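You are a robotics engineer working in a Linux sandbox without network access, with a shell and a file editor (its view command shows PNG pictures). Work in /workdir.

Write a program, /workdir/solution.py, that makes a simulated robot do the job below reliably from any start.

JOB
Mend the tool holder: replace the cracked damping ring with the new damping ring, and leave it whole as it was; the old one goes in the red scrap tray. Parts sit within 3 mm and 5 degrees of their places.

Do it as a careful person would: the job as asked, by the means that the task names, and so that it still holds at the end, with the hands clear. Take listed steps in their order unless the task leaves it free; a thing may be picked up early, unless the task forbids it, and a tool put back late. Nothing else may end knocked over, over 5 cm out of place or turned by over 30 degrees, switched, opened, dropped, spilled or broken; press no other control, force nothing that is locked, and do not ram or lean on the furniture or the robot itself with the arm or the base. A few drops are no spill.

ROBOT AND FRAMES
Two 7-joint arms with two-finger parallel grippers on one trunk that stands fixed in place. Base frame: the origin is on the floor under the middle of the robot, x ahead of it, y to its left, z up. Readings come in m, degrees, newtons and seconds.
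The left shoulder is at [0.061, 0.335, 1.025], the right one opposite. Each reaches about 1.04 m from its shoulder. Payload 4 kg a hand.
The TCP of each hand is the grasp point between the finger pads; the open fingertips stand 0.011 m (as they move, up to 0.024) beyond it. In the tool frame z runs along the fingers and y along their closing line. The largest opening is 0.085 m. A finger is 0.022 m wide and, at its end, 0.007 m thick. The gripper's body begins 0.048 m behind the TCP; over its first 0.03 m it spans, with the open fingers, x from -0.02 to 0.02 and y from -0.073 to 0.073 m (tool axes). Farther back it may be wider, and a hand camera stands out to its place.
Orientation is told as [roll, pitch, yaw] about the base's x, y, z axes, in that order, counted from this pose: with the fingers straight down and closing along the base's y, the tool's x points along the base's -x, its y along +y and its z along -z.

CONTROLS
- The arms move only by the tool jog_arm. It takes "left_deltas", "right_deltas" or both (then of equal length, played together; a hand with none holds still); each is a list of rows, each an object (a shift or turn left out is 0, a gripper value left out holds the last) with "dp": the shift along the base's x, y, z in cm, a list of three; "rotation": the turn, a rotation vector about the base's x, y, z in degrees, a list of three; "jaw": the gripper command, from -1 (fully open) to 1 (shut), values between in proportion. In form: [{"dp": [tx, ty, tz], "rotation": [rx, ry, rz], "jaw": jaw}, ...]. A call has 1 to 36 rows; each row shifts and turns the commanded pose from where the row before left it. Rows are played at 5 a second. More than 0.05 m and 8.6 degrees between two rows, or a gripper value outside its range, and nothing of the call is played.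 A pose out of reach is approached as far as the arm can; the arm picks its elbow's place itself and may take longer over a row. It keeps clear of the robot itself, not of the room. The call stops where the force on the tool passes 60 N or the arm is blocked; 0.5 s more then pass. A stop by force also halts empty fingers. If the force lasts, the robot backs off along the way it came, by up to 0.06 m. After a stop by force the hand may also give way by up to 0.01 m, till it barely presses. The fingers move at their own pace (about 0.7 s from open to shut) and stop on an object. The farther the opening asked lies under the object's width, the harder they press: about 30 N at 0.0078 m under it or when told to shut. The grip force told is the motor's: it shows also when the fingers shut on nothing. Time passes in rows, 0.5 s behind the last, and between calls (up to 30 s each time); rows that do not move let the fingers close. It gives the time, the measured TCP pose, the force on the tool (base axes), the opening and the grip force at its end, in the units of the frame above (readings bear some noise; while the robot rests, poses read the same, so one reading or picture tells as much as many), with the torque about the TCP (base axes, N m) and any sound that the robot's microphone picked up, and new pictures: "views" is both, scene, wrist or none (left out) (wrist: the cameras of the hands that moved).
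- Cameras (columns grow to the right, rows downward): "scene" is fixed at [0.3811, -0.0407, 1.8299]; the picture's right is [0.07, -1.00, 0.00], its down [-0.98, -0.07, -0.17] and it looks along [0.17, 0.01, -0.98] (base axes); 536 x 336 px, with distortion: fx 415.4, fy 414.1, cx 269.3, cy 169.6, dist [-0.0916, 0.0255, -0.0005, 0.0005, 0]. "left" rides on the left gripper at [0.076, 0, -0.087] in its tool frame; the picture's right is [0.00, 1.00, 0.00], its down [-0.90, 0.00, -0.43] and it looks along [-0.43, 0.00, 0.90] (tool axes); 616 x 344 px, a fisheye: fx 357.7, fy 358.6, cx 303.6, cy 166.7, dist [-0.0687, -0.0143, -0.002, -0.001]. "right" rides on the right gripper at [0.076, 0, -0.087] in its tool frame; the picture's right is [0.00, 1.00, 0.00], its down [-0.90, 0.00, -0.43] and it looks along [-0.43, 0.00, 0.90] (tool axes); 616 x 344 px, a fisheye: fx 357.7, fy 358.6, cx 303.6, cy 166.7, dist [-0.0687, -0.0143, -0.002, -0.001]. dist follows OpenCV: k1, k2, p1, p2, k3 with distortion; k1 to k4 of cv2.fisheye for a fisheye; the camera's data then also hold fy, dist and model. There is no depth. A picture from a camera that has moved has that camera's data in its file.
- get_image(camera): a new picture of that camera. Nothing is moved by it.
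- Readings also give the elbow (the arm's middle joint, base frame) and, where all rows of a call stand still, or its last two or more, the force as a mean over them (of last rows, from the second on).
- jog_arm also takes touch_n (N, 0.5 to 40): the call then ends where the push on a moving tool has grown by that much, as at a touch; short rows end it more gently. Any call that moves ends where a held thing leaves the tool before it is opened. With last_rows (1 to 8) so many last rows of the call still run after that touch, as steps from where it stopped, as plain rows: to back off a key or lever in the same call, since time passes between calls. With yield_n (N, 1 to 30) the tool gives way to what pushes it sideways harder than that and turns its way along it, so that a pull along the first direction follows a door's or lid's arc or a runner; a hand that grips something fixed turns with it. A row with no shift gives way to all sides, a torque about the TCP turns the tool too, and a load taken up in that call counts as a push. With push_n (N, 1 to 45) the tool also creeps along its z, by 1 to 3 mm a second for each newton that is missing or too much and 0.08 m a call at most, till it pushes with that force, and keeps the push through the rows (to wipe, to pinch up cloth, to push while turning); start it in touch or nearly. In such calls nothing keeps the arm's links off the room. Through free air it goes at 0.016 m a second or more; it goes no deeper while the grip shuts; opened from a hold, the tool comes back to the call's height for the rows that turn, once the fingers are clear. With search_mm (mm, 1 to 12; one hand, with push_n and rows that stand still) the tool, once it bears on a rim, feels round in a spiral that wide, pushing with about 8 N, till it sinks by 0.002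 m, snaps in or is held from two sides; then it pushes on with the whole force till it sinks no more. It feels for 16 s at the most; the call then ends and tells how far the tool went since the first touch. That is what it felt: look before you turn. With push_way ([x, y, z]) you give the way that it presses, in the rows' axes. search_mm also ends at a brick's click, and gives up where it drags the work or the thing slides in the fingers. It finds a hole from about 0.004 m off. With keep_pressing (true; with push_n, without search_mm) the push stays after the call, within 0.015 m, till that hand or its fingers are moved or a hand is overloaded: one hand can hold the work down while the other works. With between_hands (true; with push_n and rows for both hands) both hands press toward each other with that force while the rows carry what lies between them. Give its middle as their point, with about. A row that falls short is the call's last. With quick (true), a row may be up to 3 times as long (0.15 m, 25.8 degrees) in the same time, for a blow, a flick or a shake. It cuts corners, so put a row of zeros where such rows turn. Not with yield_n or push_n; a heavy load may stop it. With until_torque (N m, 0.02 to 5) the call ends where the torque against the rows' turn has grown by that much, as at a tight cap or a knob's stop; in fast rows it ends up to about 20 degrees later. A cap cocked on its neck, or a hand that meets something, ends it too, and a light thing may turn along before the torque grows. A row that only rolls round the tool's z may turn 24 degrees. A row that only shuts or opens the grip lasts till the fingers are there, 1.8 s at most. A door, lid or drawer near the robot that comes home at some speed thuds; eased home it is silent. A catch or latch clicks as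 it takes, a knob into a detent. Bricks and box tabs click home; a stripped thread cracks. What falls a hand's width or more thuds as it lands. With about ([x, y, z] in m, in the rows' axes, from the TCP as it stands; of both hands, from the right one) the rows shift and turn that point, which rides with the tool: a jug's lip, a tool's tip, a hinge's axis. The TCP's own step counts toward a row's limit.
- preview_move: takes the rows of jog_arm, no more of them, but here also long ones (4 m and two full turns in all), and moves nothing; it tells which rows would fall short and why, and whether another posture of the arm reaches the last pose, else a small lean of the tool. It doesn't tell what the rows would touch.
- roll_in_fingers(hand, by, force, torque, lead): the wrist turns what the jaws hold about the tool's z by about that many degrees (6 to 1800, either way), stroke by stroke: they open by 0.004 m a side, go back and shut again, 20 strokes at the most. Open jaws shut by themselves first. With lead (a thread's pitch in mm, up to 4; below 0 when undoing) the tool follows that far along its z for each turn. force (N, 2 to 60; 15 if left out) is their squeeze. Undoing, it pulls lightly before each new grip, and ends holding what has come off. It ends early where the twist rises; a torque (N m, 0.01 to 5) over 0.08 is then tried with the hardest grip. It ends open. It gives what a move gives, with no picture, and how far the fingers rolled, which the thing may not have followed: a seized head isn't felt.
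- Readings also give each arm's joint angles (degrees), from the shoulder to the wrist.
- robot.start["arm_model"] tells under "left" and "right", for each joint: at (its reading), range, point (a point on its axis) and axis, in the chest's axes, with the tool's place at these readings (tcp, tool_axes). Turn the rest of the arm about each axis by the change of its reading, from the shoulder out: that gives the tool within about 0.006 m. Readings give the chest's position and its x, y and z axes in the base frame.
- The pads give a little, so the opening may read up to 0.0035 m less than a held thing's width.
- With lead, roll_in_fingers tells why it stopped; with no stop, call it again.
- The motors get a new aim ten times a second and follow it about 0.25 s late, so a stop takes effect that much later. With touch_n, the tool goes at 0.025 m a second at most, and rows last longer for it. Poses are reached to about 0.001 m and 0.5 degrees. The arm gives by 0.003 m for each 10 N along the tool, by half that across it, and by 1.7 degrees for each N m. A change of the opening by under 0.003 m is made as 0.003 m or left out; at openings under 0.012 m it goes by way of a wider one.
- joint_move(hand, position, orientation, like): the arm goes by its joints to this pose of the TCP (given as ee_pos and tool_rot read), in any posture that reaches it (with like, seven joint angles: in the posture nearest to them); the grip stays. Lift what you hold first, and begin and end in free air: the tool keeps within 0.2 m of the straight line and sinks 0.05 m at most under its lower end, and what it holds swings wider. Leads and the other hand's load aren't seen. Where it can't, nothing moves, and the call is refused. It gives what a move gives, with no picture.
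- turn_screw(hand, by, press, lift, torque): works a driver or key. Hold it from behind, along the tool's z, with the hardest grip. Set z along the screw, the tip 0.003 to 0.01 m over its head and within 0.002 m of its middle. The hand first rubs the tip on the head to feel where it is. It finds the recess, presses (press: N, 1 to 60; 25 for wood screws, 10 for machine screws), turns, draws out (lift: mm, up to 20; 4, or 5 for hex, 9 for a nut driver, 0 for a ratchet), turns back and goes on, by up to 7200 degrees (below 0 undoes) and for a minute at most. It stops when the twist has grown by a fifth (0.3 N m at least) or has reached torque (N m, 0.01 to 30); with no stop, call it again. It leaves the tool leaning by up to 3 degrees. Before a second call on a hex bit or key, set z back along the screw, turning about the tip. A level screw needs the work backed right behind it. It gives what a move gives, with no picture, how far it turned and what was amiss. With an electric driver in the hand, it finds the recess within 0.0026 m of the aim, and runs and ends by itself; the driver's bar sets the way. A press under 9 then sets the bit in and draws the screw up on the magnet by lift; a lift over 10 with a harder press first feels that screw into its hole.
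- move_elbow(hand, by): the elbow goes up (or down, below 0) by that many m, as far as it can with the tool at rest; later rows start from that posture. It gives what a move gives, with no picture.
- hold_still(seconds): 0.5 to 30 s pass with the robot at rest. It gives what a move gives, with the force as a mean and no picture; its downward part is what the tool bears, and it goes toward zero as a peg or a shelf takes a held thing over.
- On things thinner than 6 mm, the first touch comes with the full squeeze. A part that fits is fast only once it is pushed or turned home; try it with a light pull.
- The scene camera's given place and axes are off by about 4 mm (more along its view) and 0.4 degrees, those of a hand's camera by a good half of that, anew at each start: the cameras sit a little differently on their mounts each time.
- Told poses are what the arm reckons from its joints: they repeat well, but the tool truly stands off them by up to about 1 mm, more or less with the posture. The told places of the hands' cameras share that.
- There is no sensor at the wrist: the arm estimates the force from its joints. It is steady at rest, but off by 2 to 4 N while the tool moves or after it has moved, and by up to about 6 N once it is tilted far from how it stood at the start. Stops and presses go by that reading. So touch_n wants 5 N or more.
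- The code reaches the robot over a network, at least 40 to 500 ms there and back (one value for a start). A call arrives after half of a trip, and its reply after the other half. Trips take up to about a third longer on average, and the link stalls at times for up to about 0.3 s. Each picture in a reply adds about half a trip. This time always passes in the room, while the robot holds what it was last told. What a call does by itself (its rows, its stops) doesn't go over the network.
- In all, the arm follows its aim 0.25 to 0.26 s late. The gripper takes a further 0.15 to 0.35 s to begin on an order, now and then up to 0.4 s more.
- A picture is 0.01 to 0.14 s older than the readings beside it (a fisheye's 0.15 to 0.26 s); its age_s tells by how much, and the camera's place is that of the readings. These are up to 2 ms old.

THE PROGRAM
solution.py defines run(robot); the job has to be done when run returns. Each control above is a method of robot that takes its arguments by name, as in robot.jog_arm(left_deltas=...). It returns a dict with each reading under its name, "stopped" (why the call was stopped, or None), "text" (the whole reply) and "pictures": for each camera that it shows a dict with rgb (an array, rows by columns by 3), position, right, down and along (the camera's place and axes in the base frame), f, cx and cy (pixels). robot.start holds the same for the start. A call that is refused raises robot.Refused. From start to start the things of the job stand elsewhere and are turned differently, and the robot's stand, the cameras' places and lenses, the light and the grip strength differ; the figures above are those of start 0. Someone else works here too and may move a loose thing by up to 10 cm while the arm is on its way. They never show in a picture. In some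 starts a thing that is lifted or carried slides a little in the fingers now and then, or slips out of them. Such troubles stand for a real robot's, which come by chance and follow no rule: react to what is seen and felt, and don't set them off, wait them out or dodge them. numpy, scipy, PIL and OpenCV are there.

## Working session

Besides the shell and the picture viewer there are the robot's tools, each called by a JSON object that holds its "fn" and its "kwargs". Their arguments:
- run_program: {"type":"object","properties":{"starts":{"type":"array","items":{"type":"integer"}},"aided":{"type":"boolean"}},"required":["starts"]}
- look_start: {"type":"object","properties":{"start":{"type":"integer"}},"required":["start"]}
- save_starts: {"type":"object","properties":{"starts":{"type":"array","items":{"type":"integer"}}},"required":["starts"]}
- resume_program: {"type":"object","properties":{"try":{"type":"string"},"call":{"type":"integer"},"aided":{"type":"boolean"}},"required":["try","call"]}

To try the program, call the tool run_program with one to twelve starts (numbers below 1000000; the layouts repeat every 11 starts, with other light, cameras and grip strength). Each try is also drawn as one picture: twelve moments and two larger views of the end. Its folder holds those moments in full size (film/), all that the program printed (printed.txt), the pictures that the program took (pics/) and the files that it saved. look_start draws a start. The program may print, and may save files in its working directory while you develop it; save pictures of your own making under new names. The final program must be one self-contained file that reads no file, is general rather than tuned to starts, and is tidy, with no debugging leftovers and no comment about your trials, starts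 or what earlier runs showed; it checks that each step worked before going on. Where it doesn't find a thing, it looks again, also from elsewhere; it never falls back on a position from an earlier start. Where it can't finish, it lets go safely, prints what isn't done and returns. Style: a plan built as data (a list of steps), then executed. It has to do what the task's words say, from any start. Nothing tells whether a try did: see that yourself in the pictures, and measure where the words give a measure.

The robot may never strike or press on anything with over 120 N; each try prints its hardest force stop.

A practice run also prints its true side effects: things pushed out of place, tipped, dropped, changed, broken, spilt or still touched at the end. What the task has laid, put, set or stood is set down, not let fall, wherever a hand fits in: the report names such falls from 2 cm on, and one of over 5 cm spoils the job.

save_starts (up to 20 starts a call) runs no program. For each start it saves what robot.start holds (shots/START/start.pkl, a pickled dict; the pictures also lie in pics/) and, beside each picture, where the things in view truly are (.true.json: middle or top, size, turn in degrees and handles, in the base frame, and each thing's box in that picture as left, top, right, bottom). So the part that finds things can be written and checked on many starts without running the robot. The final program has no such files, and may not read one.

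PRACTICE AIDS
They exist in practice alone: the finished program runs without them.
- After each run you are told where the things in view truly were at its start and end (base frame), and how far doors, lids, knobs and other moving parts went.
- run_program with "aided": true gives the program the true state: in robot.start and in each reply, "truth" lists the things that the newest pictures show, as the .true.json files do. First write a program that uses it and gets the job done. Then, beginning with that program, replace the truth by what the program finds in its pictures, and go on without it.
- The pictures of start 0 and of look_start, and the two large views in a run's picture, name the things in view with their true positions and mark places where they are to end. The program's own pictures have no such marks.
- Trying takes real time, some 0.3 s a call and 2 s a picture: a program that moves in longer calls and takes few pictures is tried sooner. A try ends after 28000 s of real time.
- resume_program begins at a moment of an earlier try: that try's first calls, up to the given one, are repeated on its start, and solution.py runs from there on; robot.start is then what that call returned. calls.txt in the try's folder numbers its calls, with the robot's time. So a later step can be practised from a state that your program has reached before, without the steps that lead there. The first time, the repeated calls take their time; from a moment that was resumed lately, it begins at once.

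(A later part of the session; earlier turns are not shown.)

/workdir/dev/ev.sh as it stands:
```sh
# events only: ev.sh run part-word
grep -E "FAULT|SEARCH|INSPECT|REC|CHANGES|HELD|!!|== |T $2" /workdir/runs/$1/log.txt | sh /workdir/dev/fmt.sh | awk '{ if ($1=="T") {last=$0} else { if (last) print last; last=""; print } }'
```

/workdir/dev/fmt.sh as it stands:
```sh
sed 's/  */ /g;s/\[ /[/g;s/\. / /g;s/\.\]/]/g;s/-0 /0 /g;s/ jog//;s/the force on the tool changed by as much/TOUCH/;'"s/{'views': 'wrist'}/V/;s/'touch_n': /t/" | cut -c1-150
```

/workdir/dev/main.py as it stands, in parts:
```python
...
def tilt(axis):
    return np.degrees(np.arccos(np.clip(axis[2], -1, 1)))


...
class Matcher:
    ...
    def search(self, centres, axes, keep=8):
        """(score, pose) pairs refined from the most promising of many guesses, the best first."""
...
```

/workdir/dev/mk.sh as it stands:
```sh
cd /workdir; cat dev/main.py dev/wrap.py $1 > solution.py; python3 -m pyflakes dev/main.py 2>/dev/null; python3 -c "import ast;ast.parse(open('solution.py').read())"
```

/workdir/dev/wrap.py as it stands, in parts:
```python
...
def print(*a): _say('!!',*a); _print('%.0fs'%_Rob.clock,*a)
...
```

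{"fn": "run_program", "kwargs": {"starts": [2017,2031,2040,2022,2058,2050,2008,2014,2000,2048], "aided": true}}

```text
start 2017: the program ran to its end; ended at 341 s after 207 calls; force stops 0; side effects: none; picture: runs/040_start2017/film.png
truly, at the start (base frame, m): new damping ring middle [0.492, -0.173, 0.857], turned -20.0 degrees; locking sleeve middle [0.57, -0.06, 0.936], turned -90.0 degrees; dust cap middle [0.57, -0.06, 0.964], turned -90.0 degrees; scrap tray top [0.51, 0.075, 0.854], turned -90.0 degrees; face gear middle [0.605, -0.31, 0.857], turned -90.0 degrees; red scrap tray middle [0.51, 0.075, 0.861], turned -90.0 degrees; scorched armature middle [0.52, -0.5, 0.871], turned -90.0 degrees; grease brush middle [0.445, -0.52, 0.858], turned -90.0 degrees; new armature middle [0.595, -0.5, 0.871], turned -90.0 degrees; ball bearing started in its seat middle [0.725, -0.35, 0.872], slid to 0.0 (shut 0.0, open 0.006); motor end shield middle [0.725, -0.35, 0.86], turned -90.0 degrees
truly, at the end (base frame, m): new damping ring middle [0.57, -0.06, 0.912], turned -35.0 degrees; locking sleeve middle [0.57, -0.06, 0.936], turned -92.0 degrees; dust cap middle [0.57, -0.06, 0.964], turned -90.0 degrees; cracked damping ring middle [0.51, 0.074, 0.861], turned -95.0 degrees; scrap tray top [0.51, 0.075, 0.854], turned -90.0 degrees; red scrap tray middle [0.51, 0.075, 0.861], turned -90.0 degrees; face gear middle [0.605, -0.31, 0.857], turned -90.0 degrees
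truly, parts that move: ball bearing started in its seat slides from 0 (shut) to 6 (open) mm: 0 at the start, 0 to 0 on the way, 0 at the end; press ram slides from 0 (shut) to 32 (open) mm: 0 at the start, 0 to 0 on the way, 0 at the end; fuse test key slides from 0 (shut) to 2 (open) mm: -0 at the start, -0 to -0 on the way, -0 at the end; press lever turns from 0 (shut) to 140 (open) degrees: -0 at the start, -0 to -0 on the way, -0 at the end; armature tester switch turns from -9 (shut) to 9 (open) degrees: -9 at the start, -9 to -9 on the way, -9 at the end
338s The holder is mended and the cracked ring is in the scrap tray.

start 2031: the program ran to its end; ended at 418 s after 221 calls; force stops 0; side effects: none; picture: runs/040_start2031/film.png
truly, at the start (base frame, m): new damping ring middle [0.589, -0.018, 0.857], turned 131.0 degrees; locking sleeve middle [0.62, 0.09, 0.936], turned -90.0 degrees; dust cap middle [0.62, 0.09, 0.964], turned -90.0 degrees; cracked damping ring middle [0.62, 0.09, 0.912], turned -90.0 degrees; scrap tray top [0.56, 0.225, 0.854], turned -90.0 degrees; red scrap tray middle [0.56, 0.225, 0.861], turned -90.0 degrees; face gear middle [0.655, -0.16, 0.857], turned -90.0 degrees
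truly, at the end (base frame, m): new damping ring middle [0.62, 0.09, 0.912], turned 162.0 degrees; locking sleeve middle [0.62, 0.09, 0.936], turned -75.0 degrees; dust cap middle [0.62, 0.09, 0.964], turned -110.0 degrees; cracked damping ring middle [0.559, 0.224, 0.861], turned -108.0 degrees; scrap tray top [0.56, 0.225, 0.854], turned -90.0 degrees; red scrap tray middle [0.56, 0.225, 0.861], turned -90.0 degrees; grease brush middle [0.495, -0.37, 0.858], turned -90.0 degrees
truly, parts that move: ball bearing started in its seat slides from 0 (shut) to 6 (open) mm: 0 at the start, 0 to 0 on the way, 0 at the end; press ram slides from 0 (shut) to 32 (open) mm: 0 at the start, 0 to 0 on the way, 0 at the end; crank gear in the case turns from 0 (shut) to 360 (open) degrees: -0 at the start, -0 to -0 on the way, -0 at the end; fuse test key slides from 0 (shut) to 2 (open) mm: -0 at the start, -0 to -0 on the way, -0 at the end
305s   the dust cap has moved; trying again
416s The holder is mended and the cracked ring is in the scrap tray.

start 2040: the program ran to its end; ended at 313 s after 207 calls; force stops 0; side effects: none; picture: runs/040_start2040/film.png
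truly, at the start (base frame, m): new damping ring middle [0.555, -0.215, 0.857], turned -128.0 degrees; locking sleeve middle [0.62, -0.06, 0.936], turned -90.0 degrees; dust cap middle [0.62, -0.06, 0.964], turned -90.0 degrees; cracked damping ring middle [0.62, -0.06, 0.912], turned -90.0 degrees; scrap tray top [0.56, 0.075, 0.854], turned -90.0 degrees; red scrap tray middle [0.56, 0.075, 0.861], turned -90.0 degrees; face gear middle [0.655, -0.31, 0.857], turned -90.0 degrees; scorched armature middle [0.57, -0.5, 0.871], turned -90.0 degrees; grease brush middle [0.495, -0.52, 0.858], turned -90.0 degrees
truly, at the end (base frame, m): new damping ring middle [0.62, -0.06, 0.912], turned -112.0 degrees; locking sleeve middle [0.62, -0.06, 0.936], turned -90.0 degrees; dust cap middle [0.62, -0.06, 0.964], turned -91.0 degrees; cracked damping ring middle [0.56, 0.074, 0.861], turned -92.0 degrees; scrap tray top [0.56, 0.075, 0.854], turned -90.0 degrees; red scrap tray middle [0.56, 0.075, 0.861], turned -90.0 degrees; face gear middle [0.655, -0.31, 0.857], turned -90.0 degrees
truly, parts that move: ball bearing started in its seat slides from 0 (shut) to 6 (open) mm: 0 at the start, 0 to 0 on the way, 0 at the end; press ram slides from 0 (shut) to 32 (open) mm: 0 at the start, 0 to 0 on the way, 0 at the end; press lever turns from 0 (shut) to 140 (open) degrees: -0 at the start, -0 to -0 on the way, -0 at the end; fuse test key slides from 0 (shut) to 2 (open) mm: -0 at the start, -0 to -0 on the way, -0 at the end; armature tester switch turns from -9 (shut) to 9 (open) degrees: -9 at the start, -9 to -9 on the way, -9 at the end
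311s The holder is mended and the cracked ring is in the scrap tray.

start 2022: the program ran to its end; ended at 431 s after 252 calls; force stops 0; side effects: none; picture: runs/040_start2022/film.png
truly, at the start (base frame, m): new damping ring middle [0.611, -0.006, 0.857], turned -88.0 degrees; locking sleeve middle [0.62, 0.09, 0.936], turned -90.0 degrees; dust cap middle [0.62, 0.09, 0.964], turned -90.0 degrees; cracked damping ring middle [0.62, 0.09, 0.912], turned -90.0 degrees; scrap tray top [0.56, 0.225, 0.854], turned -90.0 degrees; red scrap tray middle [0.56, 0.225, 0.861], turned -90.0 degrees; face gear middle [0.655, -0.16, 0.857], turned -90.0 degrees
truly, at the end (base frame, m): new damping ring middle [0.62, 0.09, 0.911], turned 31.0 degrees; locking sleeve middle [0.62, 0.09, 0.936], turned -85.0 degrees; dust cap middle [0.62, 0.09, 0.964], turned -73.0 degrees; cracked damping ring middle [0.561, 0.225, 0.861], turned -88.0 degrees; scrap tray top [0.56, 0.225, 0.854], turned -90.0 degrees; red scrap tray middle [0.56, 0.225, 0.861], turned -90.0 degrees; grease brush middle [0.495, -0.37, 0.858], turned -90.0 degrees
truly, parts that move: ball bearing started in its seat slides from 0 (shut) to 6 (open) mm: 0 at the start, 0 to 0 on the way, 0 at the end; press ram slides from 0 (shut) to 32 (open) mm: 0 at the start, 0 to 0 on the way, 0 at the end; crank gear in the case turns from 0 (shut) to 360 (open) degrees: -0 at the start, -0 to -0 on the way, -0 at the end; hammer armature turns from 0 (shut) to 360 (open) degrees: -0 at the start, -0 to -0 on the way, -0 at the end; fuse test key slides from 0 (shut) to 2 (open) mm: -0 at the start, -0 to -0 on the way, -0 at the end
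197s   the new ring slipped out; trying again
244s   the new ring slipped out; trying again
429s The holder is mended and the cracked ring is in the scrap tray.

start 2058: the program ran to its end; ended at 424 s after 205 calls; force stops 0; side effects: none; picture: runs/040_start2058/film.png
truly, at the start (base frame, m): new damping ring middle [0.607, 0.001, 0.857], turned -71.0 degrees; locking sleeve middle [0.52, -0.01, 0.936], turned -90.0 degrees; dust cap middle [0.52, -0.01, 0.964], turned -90.0 degrees; cracked damping ring middle [0.52, -0.01, 0.912], turned -90.0 degrees; scrap tray top [0.46, 0.125, 0.854], turned -90.0 degrees; face gear middle [0.555, -0.26, 0.857], turned -90.0 degrees; red scrap tray middle [0.46, 0.125, 0.861], turned -90.0 degrees; scorched armature middle [0.47, -0.45, 0.871], turned -90.0 degrees
truly, at the end (base frame, m): new damping ring middle [0.52, -0.01, 0.912], turned -59.0 degrees; locking sleeve middle [0.52, -0.011, 0.936], turned -89.0 degrees; dust cap middle [0.52, -0.01, 0.964], turned -89.0 degrees; cracked damping ring middle [0.46, 0.126, 0.861], turned -89.0 degrees; scrap tray top [0.46, 0.125, 0.854], turned -90.0 degrees; red scrap tray middle [0.46, 0.125, 0.861], turned -90.0 degrees; face gear middle [0.555, -0.26, 0.857], turned -90.0 degrees
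truly, parts that move: ball bearing started in its seat slides from 0 (shut) to 6 (open) mm: 0 at the start, 0 to 0 on the way, 0 at the end; press ram slides from 0 (shut) to 32 (open) mm: 0 at the start, 0 to 0 on the way, 0 at the end; fuse test key slides from 0 (shut) to 2 (open) mm: -0 at the start, -0 to -0 on the way, -0 at the end; armature tester switch turns from -9 (shut) to 9 (open) degrees: -9 at the start, -9 to -9 on the way, -9 at the end
421s The holder is mended and the cracked ring is in the scrap tray.

start 2050: the program ran to its end; ended at 352 s after 209 calls; force stops 0; side effects: none; picture: runs/040_start2050/film.png
truly, at the start (base frame, m): new damping ring middle [0.492, -0.173, 0.857], turned -20.0 degrees; locking sleeve middle [0.57, -0.06, 0.936], turned -90.0 degrees; dust cap middle [0.57, -0.06, 0.964], turned -90.0 degrees; cracked damping ring middle [0.57, -0.06, 0.912], turned -90.0 degrees; scrap tray top [0.51, 0.075, 0.854], turned -90.0 degrees; red scrap tray middle [0.51, 0.075, 0.861], turned -90.0 degrees
truly, at the end (base frame, m): new damping ring middle [0.57, -0.06, 0.912], turned -19.0 degrees; locking sleeve middle [0.57, -0.06, 0.936], turned -91.0 degrees; dust cap middle [0.57, -0.06, 0.964], turned -90.0 degrees; cracked damping ring middle [0.51, 0.075, 0.861], turned -93.0 degrees; scrap tray top [0.51, 0.075, 0.854], turned -90.0 degrees; red scrap tray middle [0.51, 0.075, 0.861], turned -90.0 degrees; face gear middle [0.605, -0.31, 0.857], turned -90.0 degrees
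truly, parts that move: ball bearing started in its seat slides from 0 (shut) to 6 (open) mm: 0 at the start, 0 to 0 on the way, 0 at the end; fuse test key slides from 0 (shut) to 2 (open) mm: -0 at the start, -0 to -0 on the way, -0 at the end; armature tester switch turns from -9 (shut) to 9 (open) degrees: -9 at the start, -9 to -9 on the way, -9 at the end; press ram slides from 0 (shut) to 32 (open) mm: 0 at the start, 0 to 0 on the way, 0 at the end
349s The holder is mended and the cracked ring is in the scrap tray.

start 2008: the program ran to its end; ended at 336 s after 208 calls; force stops 0; side effects: none; picture: runs/040_start2008/film.png
truly, at the start (base frame, m): new damping ring middle [0.658, 0.04, 0.857], turned 140.0 degrees; locking sleeve middle [0.67, 0.14, 0.936], turned -90.0 degrees; dust cap middle [0.67, 0.14, 0.964], turned -90.0 degrees; cracked damping ring middle [0.67, 0.14, 0.912], turned -90.0 degrees; scrap tray top [0.61, 0.275, 0.854], turned -90.0 degrees; red scrap tray middle [0.61, 0.275, 0.861], turned -90.0 degrees
truly, at the end (base frame, m): new damping ring middle [0.67, 0.14, 0.912], turned -162.0 degrees; locking sleeve middle [0.67, 0.14, 0.936], turned -90.0 degrees; dust cap middle [0.67, 0.14, 0.964], turned -92.0 degrees; cracked damping ring middle [0.61, 0.276, 0.861], turned -93.0 degrees; scrap tray top [0.61, 0.275, 0.854], turned -90.0 degrees; red scrap tray middle [0.61, 0.275, 0.861], turned -90.0 degrees
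truly, parts that move: ball bearing started in its seat slides from 0 (shut) to 6 (open) mm: 0 at the start, 0 to 0 on the way, 0 at the end; press ram slides from 0 (shut) to 32 (open) mm: 0 at the start, 0 to 0 on the way, 0 at the end; crank gear in the case turns from 0 (shut) to 360 (open) degrees: -0 at the start, -0 to -0 on the way, -0 at the end; hammer armature turns from 0 (shut) to 360 (open) degrees: -0 at the start, -0 to -0 on the way, -0 at the end; fuse test key slides from 0 (shut) to 2 (open) mm: -0 at the start, -0 to -0 on the way, -0 at the end
334s The holder is mended and the cracked ring is in the scrap tray.

start 2014: the program ran to its end; ended at 594 s after 326 calls; force stops 0; side effects: none; picture: runs/040_start2014/film.png
truly, at the start (base frame, m): new damping ring middle [0.607, 0.001, 0.857], turned -71.0 degrees; locking sleeve middle [0.52, -0.01, 0.936], turned -90.0 degrees; dust cap middle [0.52, -0.01, 0.964], turned -90.0 degrees; cracked damping ring middle [0.52, -0.01, 0.912], turned -90.0 degrees; scrap tray top [0.46, 0.125, 0.854], turned -90.0 degrees; face gear middle [0.555, -0.26, 0.857], turned -90.0 degrees; red scrap tray middle [0.46, 0.125, 0.861], turned -90.0 degrees; ball bearing started in its seat middle [0.675, -0.3, 0.872], slid to 0.0 (shut 0.0, open 0.006); scorched armature middle [0.47, -0.45, 0.871], turned -90.0 degrees; motor end shield middle [0.675, -0.3, 0.86], turned -90.0 degrees; new armature middle [0.545, -0.45, 0.871], turned -90.0 degrees; grease brush middle [0.395, -0.47, 0.858], turned -90.0 degrees; press ram middle [0.84, -0.22, 1.042], slid to 0.0 (shut 0.0, open 0.032)
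truly, at the end (base frame, m): new damping ring middle [0.52, -0.01, 0.912], turned -70.0 degrees; locking sleeve middle [0.52, -0.01, 0.936], turned 36.0 degrees; dust cap middle [0.52, -0.01, 0.964], turned -92.0 degrees; cracked damping ring middle [0.459, 0.126, 0.861], turned -89.0 degrees; scrap tray top [0.46, 0.125, 0.854], turned -90.0 degrees; red scrap tray middle [0.46, 0.125, 0.861], turned -90.0 degrees; face gear middle [0.555, -0.26, 0.857], turned -90.0 degrees
truly, parts that move: ball bearing started in its seat slides from 0 (shut) to 6 (open) mm: 0 at the start, 0 to 0 on the way, 0 at the end; press ram slides from 0 (shut) to 32 (open) mm: 0 at the start, 0 to 0 on the way, 0 at the end; fuse test key slides from 0 (shut) to 2 (open) mm: -0 at the start, -0 to -0 on the way, -0 at the end; armature tester switch turns from -9 (shut) to 9 (open) degrees: -9 at the start, -9 to -9 on the way, -9 at the end; press lever turns from 0 (shut) to 140 (open) degrees: -0 at the start, -0 to -0 on the way, -0 at the end
122s   the locking sleeve slipped out; trying again
241s   the new ring has moved; trying again
345s   the locking sleeve slipped out; trying again
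591s The holder is mended and the cracked ring is in the scrap tray.

start 2000: the program ran to its end; ended at 341 s after 209 calls; force stops 0; side effects: none; picture: runs/040_start2000/film.png
truly, at the start (base frame, m): new damping ring middle [0.611, -0.006, 0.857], turned -88.0 degrees; locking sleeve middle [0.62, 0.09, 0.936], turned -90.0 degrees; dust cap middle [0.62, 0.09, 0.964], turned -90.0 degrees; cracked damping ring middle [0.62, 0.09, 0.912], turned -90.0 degrees; scrap tray top [0.56, 0.225, 0.854], turned -90.0 degrees; red scrap tray middle [0.56, 0.225, 0.861], turned -90.0 degrees; face gear middle [0.655, -0.16, 0.857], turned -90.0 degrees
truly, at the end (base frame, m): new damping ring middle [0.62, 0.09, 0.912], turned -42.0 degrees; locking sleeve middle [0.62, 0.09, 0.936], turned -90.0 degrees; dust cap middle [0.62, 0.09, 0.964], turned -42.0 degrees; cracked damping ring middle [0.561, 0.227, 0.861], turned -88.0 degrees; scrap tray top [0.56, 0.225, 0.854], turned -90.0 degrees; red scrap tray middle [0.56, 0.225, 0.861], turned -90.0 degrees; grease brush middle [0.495, -0.37, 0.858], turned -90.0 degrees
truly, parts that move: ball bearing started in its seat slides from 0 (shut) to 6 (open) mm: 0 at the start, 0 to 0 on the way, 0 at the end; press ram slides from 0 (shut) to 32 (open) mm: 0 at the start, 0 to 0 on the way, 0 at the end; crank gear in the case turns from 0 (shut) to 360 (open) degrees: -0 at the start, -0 to -0 on the way, -0 at the end; hammer armature turns from 0 (shut) to 360 (open) degrees: -0 at the start, -0 to -0 on the way, -0 at the end
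339s The holder is mended and the cracked ring is in the scrap tray.

start 2048: the program ran to its end; ended at 350 s after 221 calls; force stops 0; side effects: none; picture: runs/040_start2048/film.png
truly, at the start (base frame, m): new damping ring middle [0.545, -0.438, 0.857], turned -149.0 degrees; locking sleeve middle [0.431, -0.445, 0.936], turned -135.0 degrees; dust cap middle [0.431, -0.445, 0.964], turned -135.0 degrees; cracked damping ring middle [0.431, -0.445, 0.912], turned -135.0 degrees; scrap tray top [0.484, -0.308, 0.854], turned -135.0 degrees; red scrap tray middle [0.484, -0.308, 0.861], turned -135.0 degrees; face gear middle [0.279, -0.647, 0.857], turned -135.0 degrees
truly, at the end (base frame, m): new damping ring middle [0.431, -0.445, 0.912], turned -149.0 degrees; locking sleeve middle [0.431, -0.446, 0.936], turned -121.0 degrees; dust cap middle [0.431, -0.445, 0.964], turned -134.0 degrees; cracked damping ring middle [0.484, -0.308, 0.861], turned -138.0 degrees; scrap tray top [0.484, -0.308, 0.854], turned -135.0 degrees; red scrap tray middle [0.484, -0.308, 0.861], turned -135.0 degrees; face gear middle [0.279, -0.647, 0.857], turned -135.0 degrees
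truly, parts that move: press ram slides from 0 (shut) to 32 (open) mm: 0 at the start, 0 to 0 on the way, 0 at the end; ball bearing started in its seat slides from 0 (shut) to 6 (open) mm: 0 at the start, 0 to 0 on the way, 0 at the end; press lever turns from 0 (shut) to 140 (open) degrees: -0 at the start, -0 to -0 on the way, -0 at the end; fuse test key slides from 0 (shut) to 2 (open) mm: -0 at the start, -0 to -0 on the way, -0 at the end; crank gear in the case turns from 0 (shut) to 360 (open) degrees: -0 at the start, -0 to -0 on the way, -0 at the end; armature tester switch turns from -9 (shut) to 9 (open) degrees: -9 at the start, -9 to -9 on the way, -9 at the end
212s   the locking sleeve has moved; trying again
348s The holder is mended and the cracked ring is in the scrap tray.
```

```bash
cd /workdir && cat > dev/margins.py <<'EOF'
import sys,glob,re,numpy as np
for g in sys.argv[1].split(','):
  for f in sorted(glob.glob(f'/workdir/runs/{g}*/log.txt')):
    L=open(f).read().split('\n'); rec={}; held={}; none=0; F=0; errs=[]; zerr=[]
    for l in L:
        m=re.match(r'\s+(REC|HELD) (.*?) \[([-\d., ]+)\] (.*)',l)
        if m:
            sc=[float(x) for x in m[3].split(',')]; k=m[2].split()[-1][0] if 'cracked' not in m[2] else 'o'
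            if m[1]=='REC':
                if 'None' in m[4]: none+=1; continue
                rec.setdefault(k,[]).append(sc[0])
                e=re.search(r'ERR \[(.*?)\]',l)
                if e: zerr.append(float(e[1].split()[2]))
            else: held.setdefault(k,[]).append(max(sc))
        m=re.search(r' F \[(.*?)\]',l)
        if m: F=max(F,np.linalg.norm([float(x) for x in m[1].split()]))
    T='\n'.join(L); me=re.search(r'MEASURE \[(.*?)\]',T); ms=[float(x) for x in me[1].split(',')]
    print(f.split('/')[3][4:].ljust(10),'meas %.1f/%.1f'%(max(ms[:8]),min(max(ms[-6+i:][:2]) for i in (0,2,4))),'REC',' '.join('%s%.1f'%(k,min(v)) for k,v in sorted(rec.items())),'none',none,'HELD',' '.join('%s%.1f'%(k,min(v)) for k,v in sorted(held.items())),'zerr %.1f..%.1f'%(min(zerr or [0]),max(zerr or [0])),'F %.0f'%F,'snap',T.count('snap'),'search',T.count('search_mm'),'along',T.count('push_along'),'press',T.count("'push_n'")//2-1)
EOF
python3 dev/margins.py 040,035,034; sh dev/ev.sh 040_start2014 locking | awk '/fit locking/{f=1} f' | head -40
```

```text
start2000  meas 2.3/2.0 REC c1.9 o2.3 r2.4 s1.4 none 0 HELD c2.1 r4.1 s3.2 zerr -4.0..3.7 F 21 snap 1 search 0 along 0 press 1
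start2008  meas 2.1/1.8 REC c1.8 o2.3 r2.4 s1.4 none 0 HELD c2.0 r4.0 s3.2 zerr -1.7..4.2 F 22 snap 1 search 0 along 0 press 1
start2014  meas 2.2/1.9 REC c2.0 o2.3 r2.4 s0.9 none 1 HELD c2.0 r4.1 s0.2 zerr -2.6..3.6 F 21 snap 1 search 0 along 0 press 1
start2017  meas 1.9/1.6 REC c1.8 o2.4 r2.4 s1.2 none 0 HELD c1.8 r3.8 s3.0 zerr -1.1..3.8 F 21 snap 1 search 0 along 0 press 1
start2022  meas 2.5/2.3 REC c2.2 o2.3 r2.3 s1.2 none 0 HELD c2.5 r3.4 s3.2 zerr -1.8..1.1 F 20 snap 1 search 0 along 0 press 1
start2031  meas 2.1/1.8 REC c1.7 o2.4 r2.4 s1.6 none 1 HELD c1.4 r3.9 s3.1 zerr -3.4..1.0 F 21 snap 1 search 0 along 0 press 1
start2040  meas 2.7/2.4 REC c2.3 o2.4 r2.5 s2.3 none 0 HELD c2.3 r3.9 s3.2 zerr -2.6..1.1 F 20 snap 1 search 0 along 0 press 1
start2048  meas 2.5/2.2 REC c2.1 o2.2 r2.3 s1.6 none 1 HELD c2.1 r4.0 s3.0 zerr -1.8..2.7 F 21 snap 1 search 0 along 0 press 1
start2050  meas 1.9/1.7 REC c1.7 o2.3 r2.2 s1.6 none 0 HELD c1.7 r3.7 s2.7 zerr -0.9..1.7 F 21 snap 1 search 0 along 0 press 1
start2058  meas 2.5/2.3 REC c2.3 o2.2 r2.4 s1.9 none 0 HELD c2.1 r4.0 s3.3 zerr -2.4..0.9 F 21 snap 1 search 0 along 0 press 1
start18    meas 2.0/1.7 REC c1.6 o2.3 r3.3 s1.4 none 1 HELD c1.6 r3.9 s3.0 zerr -3.6..-0.3 F 21 snap 1 search 0 along 1 press 1
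start19    meas 2.4/1.9 REC c0.8 o2.3 r2.5 s2.1 none 1 HELD c0.6 r4.1 s2.9 zerr -1.8..2.1 F 21 snap 1 search 0 along 0 press 1
start20    meas 2.6/2.0 REC c2.0 o2.4 r2.5 s1.6 none 0 HELD c1.6 r4.0 s3.2 zerr -1.0..1.0 F 20 snap 1 search 0 along 0 press 1
start21    meas 2.0/1.9 REC c1.9 o2.1 r2.1 s1.0 none 0 HELD c1.7 r3.6 s3.1 zerr -1.7..1.5 F 21 snap 1 search 0 along 1 press 1
start22    meas 2.9/2.2 REC c2.5 o2.3 r2.5 s1.2 none 0 HELD c1.2 r4.2 s1.5 zerr -2.2..3.3 F 20 snap 1 search 0 along 0 press 1
start24    meas 2.8/2.3 REC c2.2 o2.4 r2.6 s2.4 none 1 HELD c1.4 r4.1 s2.9 zerr -3.6..1.0 F 22 snap 1 search 0 along 0 press 1
start25    meas 2.2/1.9 REC c2.1 o2.3 r1.5 s1.5 none 2 HELD c1.3 s2.7 zerr -1.4..0.5 F 21 snap 0 search 0 along 0 press 0
start23    meas 2.6/2.5 REC c2.4 o2.1 r2.5 s1.7 none 1 HELD c2.2 r4.1 s2.9 zerr -2.3..0.1 F 21 snap 1 search 0 along 0 press 1
== fit locking sleeve
 REC locking sleeve [1.34, 1.34] [675 -174.3 868.6] tilt 0 dir 0 ERR [-1 0.7 0.6] ttilt 0
== take locking sleeve
 REC locking sleeve [2.63, 2.58] [675.2 -174.6 868.6] tilt 0 dir 0 ERR [-0.8 0.4 0.6] ttilt 0
 T locking sleeve [0.676, -0.174, 1.005] yaw -90.0 tilt 0
 HELD locking sleeve [3.06, 3.05] [-0.2 0 17.9] lean 0 [675.4 -174.7 1007 ] tilt 1 dir 0 ERR [-0.6 -0.7 1 ] ttilt 0
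 T locking sleeve [0.548, -0.107, 0.867] yaw 121.0 tilt 180
!! the locking sleeve slipped out; trying again
 SEARCH locking sleeve 1 1.82@547,-107,869/180 1.78@547,-107,869/179 1.13@547,-106,869/1 1.12@546,-106,869/1
 SEARCH locking sleeve 2 1.17@547,-107,867/178 1.15@547,-107,867/178 0.72@546,-107,867/2 0.72@546,-107,867/2
 INSPECT locking sleeve [547.1 -107.5 868.6] tilt 180 dir 0 ERR [-0.9 -0.5 1.6] ttilt 180
== take locking sleeve
 REC locking sleeve [0.9, 0.89] [545.7 -107.1 868.6] tilt 180 dir 0 ERR [-2.3 -0.1 1.6] ttilt 180
 T locking sleeve [0.546, -0.107, 1.005] yaw 122.0 tilt 180
 HELD locking sleeve [0.5, 0.53] [4.6 0.2 15.4] lean -135 [545.3 -107.4 1005.9] tilt 180 dir 140 ERR [-0.7 -1.4 0.9] ttilt 180
 HELD locking sleeve [0.49, 0.58] [4.6 0.2 15.4] lean -135 [545.3 -107.4 1005.9] tilt 180 dir 140 ERR [-0.7 -1.4 0.9] ttilt 180
 T locking sleeve [0.448, -0.099, 0.995] yaw 65.0 tilt 88
 HELD locking sleeve [0.21, 0.13] [4.6 0.2 15.4] lean -135 [450 -100.5 1000 ] tilt 90 dir 155 ERR [2 -1.5 5 ] ttilt 88
 T locking sleeve [0.447, -0.097, 0.876] yaw 45.0 tilt 88
 REC locking sleeve [1.25] [445.7 -96.2 877.1] tilt 90 dir 134 ERR [-0.3 0.8 2.1] ttilt 90
== take locking sleeve
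 REC locking sleeve [1.33] [445.5 -96.6 877.2] tilt 90 dir 135 ERR [-0.5 0.4 2.2] ttilt 90
 T locking sleeve [0.446, -0.097, 1.014] yaw 45.0 tilt 90
 HELD locking sleeve [1.8, 1.79] [-5.2 0 17 ] lean -45 [445.7 -96.7 1013.9] tilt 90 dir 135 ERR [-0.3 0.3 0.9] ttilt 90
 HELD locking sleeve [1.8, 1.79] [-5.3 0 16.9] lean -45 [445.7 -96.7 1014 ] tilt 89 dir 135 ERR [-0.3 0.3 1 ] ttilt 90
 T locking sleeve [0.626, -0.012, 1.015] yaw 36.0 tilt 8
 HELD locking sleeve [1.74, 1.77] [-0.2 0 21.9] lean -50 [625.6 -12.6 1015.7] tilt 6 dir 114 ERR [-0.4 0.4 0.7] ttilt 8
 T locking sleeve [0.625, -0.013, 0.868] yaw 36.0 tilt 2
 REC locking sleeve [1.68, 1.61] [624 -13.4 868.6] tilt 0 dir 0 ERR [-1 0.6 0.6] ttilt 0
== take locking sleeve
 REC locking sleeve [2.58, 2.56] [624.5 -13.5 868.6] tilt 0 dir 0 ERR [-0.5 0.5 0.6] ttilt 0
 T locking sleeve [0.625, -0.014, 1.005] yaw 36.0 tilt 0
 HELD locking sleeve [2.91, 2.91] [0.3 0 17.2] lean 0 [624.6 -13.4 1006.7] tilt 1 dir -4 ERR [-0.4 -0.4 1.7] ttilt 0
 T locking sleeve [0.519, -0.011, 1.007] yaw 36.0 tilt 0
 HELD locking sleeve [3.09, 3.09] [0.4 0 17 ] lean 0 [519 -10.9 1008.7] tilt 1 dir 5 ERR [0 0.1 1.7] ttilt 0
 T locking sleeve [0.519, -0.01, 0.993] yaw 36.0 tilt 0
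 HELD locking sleeve [3.07, 3.06] [0.3 0 17.3] lean 0 [518.6 -10.5 994.8] tilt 1 dir 31 ERR [-0.4 -0.5 1.8] ttilt 0
 T locking sleeve [0.519, -0.01, 0.936] yaw 36.0 tilt 0
 REC locking sleeve [2.04, 1.92] [518.9 -10.5 936.6] tilt 0 dir 0 ERR [-1.1 -0.5 0.6] ttilt 0
== fit dust cap
```

```bash
cd /workdir && cat > dev/zerr.py <<'EOF'
import sys,glob,re,numpy as np
np.set_printoptions(precision=1,suppress=True,linewidth=200)
D={}
for g in sys.argv[1].split(','):
  for f in sorted(glob.glob(f'/workdir/runs/{g}*/log.txt')):
    step='';bench=0
    for l in open(f):
        m=re.search(r'MEASURE \[.*?\] ([\d.]+)',l)
        if m: bench=float(m[1])*1000-850
        if l.startswith('==') and 'take' not in l: step=l.split()[1]
        m=re.match(r'\s+(?:REC|INSPECT) (.*?) (?:\[[-\d., ]+\] )?\[(.*?)\] tilt.*ERR \[(.*?)\] ttilt (\d+)',l)
        if m and float(m[2].split()[2])>900 and int(m[4])<3:
            D.setdefault((m[1],step),[]).append((round(float(m[3].split()[2])-bench,1),f.split('/')[3]))
for k,v in sorted(D.items()):
    v.sort(); print(k,len(v),v[:2],'med',v[len(v)//2][0],v[-3:])
EOF
python3 dev/zerr.py 040,035,034,028,026,025,024
```

```text
('cracked ring', 'scrap') 40 [(-4.3, '026_start2'), (-4.2, '028_start2')] med -2.1 [(-1.1, '026_start15'), (-0.6, '040_start2017'), (-0.4, '025_start8')]
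('dust cap', 'fit') 74 [(-1.3, '035_start18'), (-1.1, '024_start4')] med 0.1 [(1.0, '040_start2031'), (1.1, '024_start10'), (1.2, '040_start2014')]
('dust cap', 'park') 45 [(-1.1, '040_start2022'), (-1.0, '026_start14')] med -0.1 [(0.5, '026_start15'), (0.5, '040_start2048'), (0.9, '026_start16')]
('locking sleeve', 'fit') 36 [(-2.9, '028_start1'), (-2.6, '028_start2')] med -1.3 [(-0.5, '040_start2014'), (-0.3, '024_start4'), (0.0, '025_start6')]
('locking sleeve', 'park') 48 [(-4.2, '035_start24'), (-3.1, '028_start2')] med -1.9 [(-0.8, '025_start8'), (-0.5, '024_start10'), (-0.2, '025_start1')]
('new ring', 'fit') 29 [(-4.4, '040_start2000'), (-4.0, '035_start24')] med -1.7 [(-0.6, '040_start2017'), (-0.1, '026_start16'), (1.4, '040_start2048')]
('new ring', 'push_along_spindle') 5 [(-2.7, '024_start2'), (-2.4, '025_start9')] med -2.0 [(-2.0, '024_start9'), (-2.0, '035_start18'), (-1.2, '035_start21')]
```

```bash
cd /workdir && for r in 040_start2000 040_start2017; do awk '/take cracked/{f=1} f' runs/$r/log.txt | head -14 | sh dev/fmt.sh; done
```

```text
== take cracked ring
 62 138.8 [619.8 90.8 1007.8] [0 0 156] F [1 2 -0] w 65.2 gf 0.0 
 63 139.8 [619.6 90.9 1007.7] [0 0 156] F [1 1 -1] w 65.2 gf 0.0 
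 64 143.9 [619.1 91 922.7] [0 0 156] F [2 0 2] w 65.2 gf 0.0 {t9} 
 65 145.8 [619 90.9 923 ] [0 0 156] F [2 0 1] w 48.0 gf 24.7 
 66 147.3 [619 90.9 923 ] [0 0 156] F [2 0 2] w 48.0 gf 24.8 
 67 148.8 [619.3 91 934.7] [0 0 156] F [1 1 -1] w 48.0 gf 25.2 
 T cracked damping ring [0.62, 0.09, 0.924] yaw -90.0 tilt 1
 68 152.6 [619.1 90.9 1011.7] [0 0 156] F [1 1 0] w 30.0 gf 22.4 
 T cracked damping ring [0.62, 0.09, 0.998] yaw -90.0 tilt 1
 69 155.0 [523.3 233 1011.6] [0 0 156] F [2 -2 1] w 30.0 gf 22.1 
 T cracked damping ring [0.524, 0.232, 0.998] yaw -90.0 tilt 1
 70 156.0 [523.6 232.8 1011.4] [0 0 156] F [2 -2 1] w 30.0 gf 22.3 V 
 TRAY [560 227.5] [110 130] [0.56, 0.225, 0.861]
== take cracked ring
 62 139.8 [570.1 -59.9 1009.2] [0 0 -152] F [-1 -1 1] w 67.7 gf 0.0 
 63 140.9 [570.1 -59.9 1009.2] [0 0 -152] F [-1 -1 1] w 67.7 gf 0.0 
 64 145.0 [570.6 -60.4 925.8] [0 0 -152] F [-2 -2 1] w 67.7 gf 0.0 {t9} 
 65 147.0 [570.4 -60.3 925.8] [0 0 -152] F [-3 -1 1] w 47.5 gf 37.1 
 66 148.5 [570.4 -60.3 925.8] [0 0 -152] F [-3 -1 1] w 47.5 gf 38.0 
 67 150.0 [570.4 -60.1 938 ] [0 0 -152] F [-1 0 0] w 47.5 gf 37.3 
 T cracked damping ring [0.57, -0.06, 0.924] yaw -90.0 tilt 1
 68 153.7 [570.2 -59.9 1012.2] [0 0 -151] F [-2 -1 1] w 27.6 gf 34.0 
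 T cracked damping ring [0.57, -0.06, 0.995] yaw -94.0 tilt 0
 69 155.8 [486.4 59.2 1010.9] [0 0 -152] F [0 -1 0] w 27.6 gf 34.2 
 T cracked damping ring [0.486, 0.059, 0.994] yaw -95.0 tilt 0
 70 156.9 [486.5 59 1011.2] [0 0 -152] F [0 -2 1] w 27.6 gf 34.2 V 
 TRAY [510 75] [110 130] [0.51, 0.075, 0.861]
```

```bash
cd /workdir && sh dev/mk.sh dev/f2.py
```

```text
(no output)
```

{"fn": "run_program", "kwargs": {"starts": [6,30,2042,2064,2052,2027], "aided": true}}

```text
start 6: the program ran to its end; ended at 474 s after 251 calls; force stops 0; side effects: none; picture: runs/041_start6/film.png
truly, at the start (base frame, m): new damping ring middle [0.658, 0.04, 0.857], turned 140.0 degrees; locking sleeve middle [0.67, 0.14, 0.936], turned -90.0 degrees; dust cap middle [0.67, 0.14, 0.964], turned -90.0 degrees; cracked damping ring middle [0.67, 0.14, 0.912], turned -90.0 degrees; scrap tray top [0.61, 0.275, 0.854], turned -90.0 degrees; red scrap tray middle [0.61, 0.275, 0.861], turned -90.0 degrees; grease brush middle [0.545, -0.32, 0.858], turned -90.0 degrees; scorched armature middle [0.62, -0.3, 0.871], turned -90.0 degrees; face gear middle [0.705, -0.11, 0.857], turned -90.0 degrees
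truly, at the end (base frame, m): new damping ring middle [0.67, 0.14, 0.912], turned -162.0 degrees; locking sleeve middle [0.67, 0.14, 0.936], turned 60.0 degrees; dust cap middle [0.67, 0.14, 0.964], turned -92.0 degrees; cracked damping ring middle [0.611, 0.275, 0.861], turned -94.0 degrees; scrap tray top [0.61, 0.275, 0.854], turned -90.0 degrees; red scrap tray middle [0.61, 0.275, 0.861], turned -90.0 degrees
truly, parts that move: ball bearing started in its seat slides from 0 (shut) to 6 (open) mm: 0 at the start, 0 to 0 on the way, 0 at the end; press ram slides from 0 (shut) to 32 (open) mm: 0 at the start, 0 to 0 on the way, 0 at the end; hammer armature turns from 0 (shut) to 360 (open) degrees: -0 at the start, -0 to -0 on the way, -0 at the end; crank gear in the case turns from 0 (shut) to 360 (open) degrees: -0 at the start, -0 to -0 on the way, -0 at the end; fuse test key slides from 0 (shut) to 2 (open) mm: -0 at the start, -0 to -0 on the way, -0 at the end
123s   the locking sleeve slipped out; trying again
183s   the locking sleeve slipped out; trying again
471s The holder is mended and the cracked ring is in the scrap tray.

start 30: the program ran to its end; ended at 478 s after 296 calls; force stops 0; side effects: none; picture: runs/041_start30/film.png
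truly, at the start (base frame, m): new damping ring middle [0.434, -0.528, 0.857], turned -119.0 degrees; locking sleeve middle [0.537, -0.481, 0.936], turned -135.0 degrees; dust cap middle [0.537, -0.481, 0.964], turned -135.0 degrees; cracked damping ring middle [0.537, -0.481, 0.912], turned -135.0 degrees; scrap tray top [0.591, -0.343, 0.854], turned -135.0 degrees
truly, at the end (base frame, m): new damping ring middle [0.538, -0.48, 0.912], turned -119.0 degrees; locking sleeve middle [0.537, -0.48, 0.936], turned -46.0 degrees; dust cap middle [0.537, -0.481, 0.964], turned -137.0 degrees; cracked damping ring middle [0.592, -0.342, 0.861], turned -140.0 degrees; scrap tray top [0.591, -0.343, 0.854], turned -135.0 degrees; red scrap tray middle [0.591, -0.343, 0.861], turned -135.0 degrees; face gear middle [0.386, -0.682, 0.857], turned -135.0 degrees
truly, parts that move: ball bearing started in its seat slides from 0 (shut) to 6 (open) mm: 0 at the start, 0 to 0 on the way, 0 at the end; press ram slides from 0 (shut) to 32 (open) mm: 0 at the start, 0 to 0 on the way, 0 at the end; crank gear in the case turns from 0 (shut) to 360 (open) degrees: -0 at the start, -0 to -0 on the way, -0 at the end; press lever turns from 0 (shut) to 140 (open) degrees: -0 at the start, -0 to -0 on the way, -0 at the end; fuse test key slides from 0 (shut) to 2 (open) mm: -0 at the start, -0 to -0 on the way, -0 at the end
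121s   the locking sleeve slipped out; trying again
347s   the locking sleeve slipped out; trying again
476s The holder is mended and the cracked ring is in the scrap tray.

start 2042: the program ran to its end; ended at 568 s after 335 calls; force stops 0; side effects: none; picture: runs/041_start2042/film.png
truly, at the start (base frame, m): new damping ring middle [0.589, -0.018, 0.857], turned 131.0 degrees; locking sleeve middle [0.62, 0.09, 0.936], turned -90.0 degrees; dust cap middle [0.62, 0.09, 0.964], turned -90.0 degrees; cracked damping ring middle [0.62, 0.09, 0.912], turned -90.0 degrees; scrap tray top [0.56, 0.225, 0.854], turned -90.0 degrees; face gear middle [0.655, -0.16, 0.857], turned -90.0 degrees; red scrap tray middle [0.56, 0.225, 0.861], turned -90.0 degrees; scorched armature middle [0.57, -0.35, 0.871], turned -90.0 degrees; grease brush middle [0.495, -0.37, 0.858], turned -90.0 degrees; new armature middle [0.645, -0.35, 0.871], turned -90.0 degrees; ball bearing started in its seat middle [0.775, -0.2, 0.872], slid to 0.0 (shut 0.0, open 0.006); motor end shield middle [0.775, -0.2, 0.86], turned -90.0 degrees
truly, at the end (base frame, m): new damping ring middle [0.62, 0.09, 0.912], turned 162.0 degrees; locking sleeve middle [0.62, 0.09, 0.936], turned 20.0 degrees; dust cap middle [0.62, 0.09, 0.964], turned -162.0 degrees; cracked damping ring middle [0.559, 0.223, 0.861], turned -90.0 degrees; scrap tray top [0.559, 0.225, 0.854], turned -90.0 degrees; red scrap tray middle [0.559, 0.225, 0.861], turned -90.0 degrees; grease brush middle [0.495, -0.37, 0.858], turned -90.0 degrees
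truly, parts that move: ball bearing started in its seat slides from 0 (shut) to 6 (open) mm: 0 at the start, 0 to 0 on the way, 0 at the end; press ram slides from 0 (shut) to 32 (open) mm: 0 at the start, 0 to 0 on the way, 0 at the end; crank gear in the case turns from 0 (shut) to 360 (open) degrees: -0 at the start, -0 to -0 on the way, -0 at the end; hammer armature turns from 0 (shut) to 360 (open) degrees: -0 at the start, -0 to -0 on the way, -0 at the end; fuse test key slides from 0 (shut) to 2 (open) mm: -0 at the start, -0 to -0 on the way, -0 at the end
90s   the dust cap slipped out; trying again
196s   the locking sleeve slipped out; trying again
566s The holder is mended and the cracked ring is in the scrap tray.

start 2064: the program ran to its end; ended at 682 s after 397 calls; force stops 0; side effects: none; picture: runs/041_start2064/film.png
truly, at the start (base frame, m): new damping ring middle [0.589, -0.018, 0.857], turned 131.0 degrees; locking sleeve middle [0.62, 0.09, 0.936], turned -90.0 degrees; dust cap middle [0.62, 0.09, 0.964], turned -90.0 degrees; cracked damping ring middle [0.62, 0.09, 0.912], turned -90.0 degrees; scrap tray top [0.56, 0.225, 0.854], turned -90.0 degrees; face gear middle [0.655, -0.16, 0.857], turned -90.0 degrees; red scrap tray middle [0.56, 0.225, 0.861], turned -90.0 degrees; scorched armature middle [0.57, -0.35, 0.871], turned -90.0 degrees; grease brush middle [0.495, -0.37, 0.858], turned -90.0 degrees; new armature middle [0.645, -0.35, 0.871], turned -90.0 degrees; ball bearing started in its seat middle [0.775, -0.2, 0.872], slid to 0.0 (shut 0.0, open 0.006); motor end shield middle [0.775, -0.2, 0.86], turned -90.0 degrees
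truly, at the end (base frame, m): new damping ring middle [0.62, 0.09, 0.912], turned 82.0 degrees; locking sleeve middle [0.62, 0.09, 0.936], turned 38.0 degrees; dust cap middle [0.62, 0.09, 0.964], turned -61.0 degrees; cracked damping ring middle [0.559, 0.224, 0.861], turned -90.0 degrees; scrap tray top [0.56, 0.225, 0.854], turned -90.0 degrees; red scrap tray middle [0.56, 0.225, 0.861], turned -90.0 degrees; grease brush middle [0.495, -0.37, 0.858], turned -90.0 degrees
truly, parts that move: ball bearing started in its seat slides from 0 (shut) to 6 (open) mm: 0 at the start, 0 to 0 on the way, 0 at the end; press ram slides from 0 (shut) to 32 (open) mm: 0 at the start, 0 to 0 on the way, 0 at the end; crank gear in the case turns from 0 (shut) to 360 (open) degrees: -0 at the start, -0 to -0 on the way, -0 at the end; hammer armature turns from 0 (shut) to 360 (open) degrees: -0 at the start, -0 to -0 on the way, -0 at the end; fuse test key slides from 0 (shut) to 2 (open) mm: -0 at the start, -0 to -0 on the way, -0 at the end
87s   the dust cap slipped out; trying again
124s   the dust cap has moved; trying again
277s   the locking sleeve slipped out; trying again
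680s The holder is mended and the cracked ring is in the scrap tray.

start 2052: the program ran to its end; ended at 435 s after 256 calls; force stops 0; side effects: none; picture: runs/041_start2052/film.png
truly, at the start (base frame, m): new damping ring middle [0.658, 0.04, 0.857], turned 140.0 degrees; locking sleeve middle [0.67, 0.14, 0.936], turned -90.0 degrees; dust cap middle [0.67, 0.14, 0.964], turned -90.0 degrees; cracked damping ring middle [0.67, 0.14, 0.912], turned -90.0 degrees; scrap tray top [0.61, 0.275, 0.854], turned -90.0 degrees; face gear middle [0.705, -0.11, 0.857], turned -90.0 degrees; scorched armature middle [0.62, -0.3, 0.871], turned -90.0 degrees; grease brush middle [0.545, -0.32, 0.858], turned -90.0 degrees; new armature middle [0.695, -0.3, 0.871], turned -90.0 degrees
truly, at the end (base frame, m): new damping ring middle [0.67, 0.14, 0.912], turned 149.0 degrees; locking sleeve middle [0.67, 0.14, 0.936], turned -166.0 degrees; dust cap middle [0.67, 0.14, 0.964], turned -95.0 degrees; cracked damping ring middle [0.61, 0.276, 0.861], turned -135.0 degrees; scrap tray top [0.61, 0.275, 0.854], turned -90.0 degrees; red scrap tray middle [0.61, 0.275, 0.861], turned -90.0 degrees
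truly, parts that move: ball bearing started in its seat slides from 0 (shut) to 6 (open) mm: 0 at the start, 0 to 0 on the way, 0 at the end; press ram slides from 0 (shut) to 32 (open) mm: 0 at the start, 0 to 0 on the way, 0 at the end; crank gear in the case turns from 0 (shut) to 360 (open) degrees: -0 at the start, -0 to -0 on the way, -0 at the end; hammer armature turns from 0 (shut) to 360 (open) degrees: -0 at the start, -0 to -0 on the way, -0 at the end; fuse test key slides from 0 (shut) to 2 (open) mm: -0 at the start, -0 to -0 on the way, -0 at the end
124s   the locking sleeve slipped out; trying again
249s   the fingers missed the new ring; trying again
433s The holder is mended and the cracked ring is in the scrap tray.

start 2027: the program ran to its end; ended at 816 s after 426 calls; force stops 0; side effects: none; picture: runs/041_start2027/film.png
truly, at the start (base frame, m): new damping ring middle [0.562, 0.015, 0.857], turned 50.0 degrees; locking sleeve middle [0.62, 0.14, 0.936], turned -90.0 degrees; dust cap middle [0.62, 0.14, 0.964], turned -90.0 degrees; cracked damping ring middle [0.62, 0.14, 0.912], turned -90.0 degrees; scrap tray top [0.56, 0.275, 0.854], turned -90.0 degrees; red scrap tray middle [0.56, 0.275, 0.861], turned -90.0 degrees; face gear middle [0.655, -0.11, 0.857], turned -90.0 degrees; scorched armature middle [0.57, -0.3, 0.871], turned -90.0 degrees; grease brush middle [0.495, -0.32, 0.858], turned -90.0 degrees; new armature middle [0.645, -0.3, 0.871], turned -90.0 degrees; ball bearing started in its seat middle [0.775, -0.15, 0.872], slid to 0.0 (shut 0.0, open 0.006); motor end shield middle [0.775, -0.15, 0.86], turned -90.0 degrees
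truly, at the end (base frame, m): new damping ring middle [0.62, 0.14, 0.912], turned 83.0 degrees; locking sleeve middle [0.619, 0.14, 0.936], turned 177.0 degrees; dust cap middle [0.62, 0.14, 0.964], turned 177.0 degrees; cracked damping ring middle [0.56, 0.272, 0.861], turned -136.0 degrees; scrap tray top [0.561, 0.275, 0.854], turned -89.0 degrees; red scrap tray middle [0.561, 0.275, 0.861], turned -89.0 degrees
truly, parts that move: ball bearing started in its seat slides from 0 (shut) to 6 (open) mm: 0 at the start, 0 to 0 on the way, 0 at the end; press ram slides from 0 (shut) to 32 (open) mm: 0 at the start, 0 to 0 on the way, 0 at the end; crank gear in the case turns from 0 (shut) to 360 (open) degrees: -0 at the start, -0 to -0 on the way, -0 at the end; hammer armature turns from 0 (shut) to 360 (open) degrees: -0 at the start, -0 to -0 on the way, -0 at the end; fuse test key slides from 0 (shut) to 2 (open) mm: -0 at the start, -0 to -0 on the way, -0 at the end; armature tester switch turns from -9 (shut) to 9 (open) degrees: -9 at the start, -9 to -9 on the way, -9 at the end
87s   the dust cap slipped out; trying again
196s   the dust cap slipped out; trying again
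325s   the locking sleeve slipped out; trying again
491s   the new ring slipped out; trying again
619s   the locking sleeve slipped out; trying again
749s   the dust cap doesn't go onto the spindle; trying again
814s The holder is mended and the cracked ring is in the scrap tray.
```

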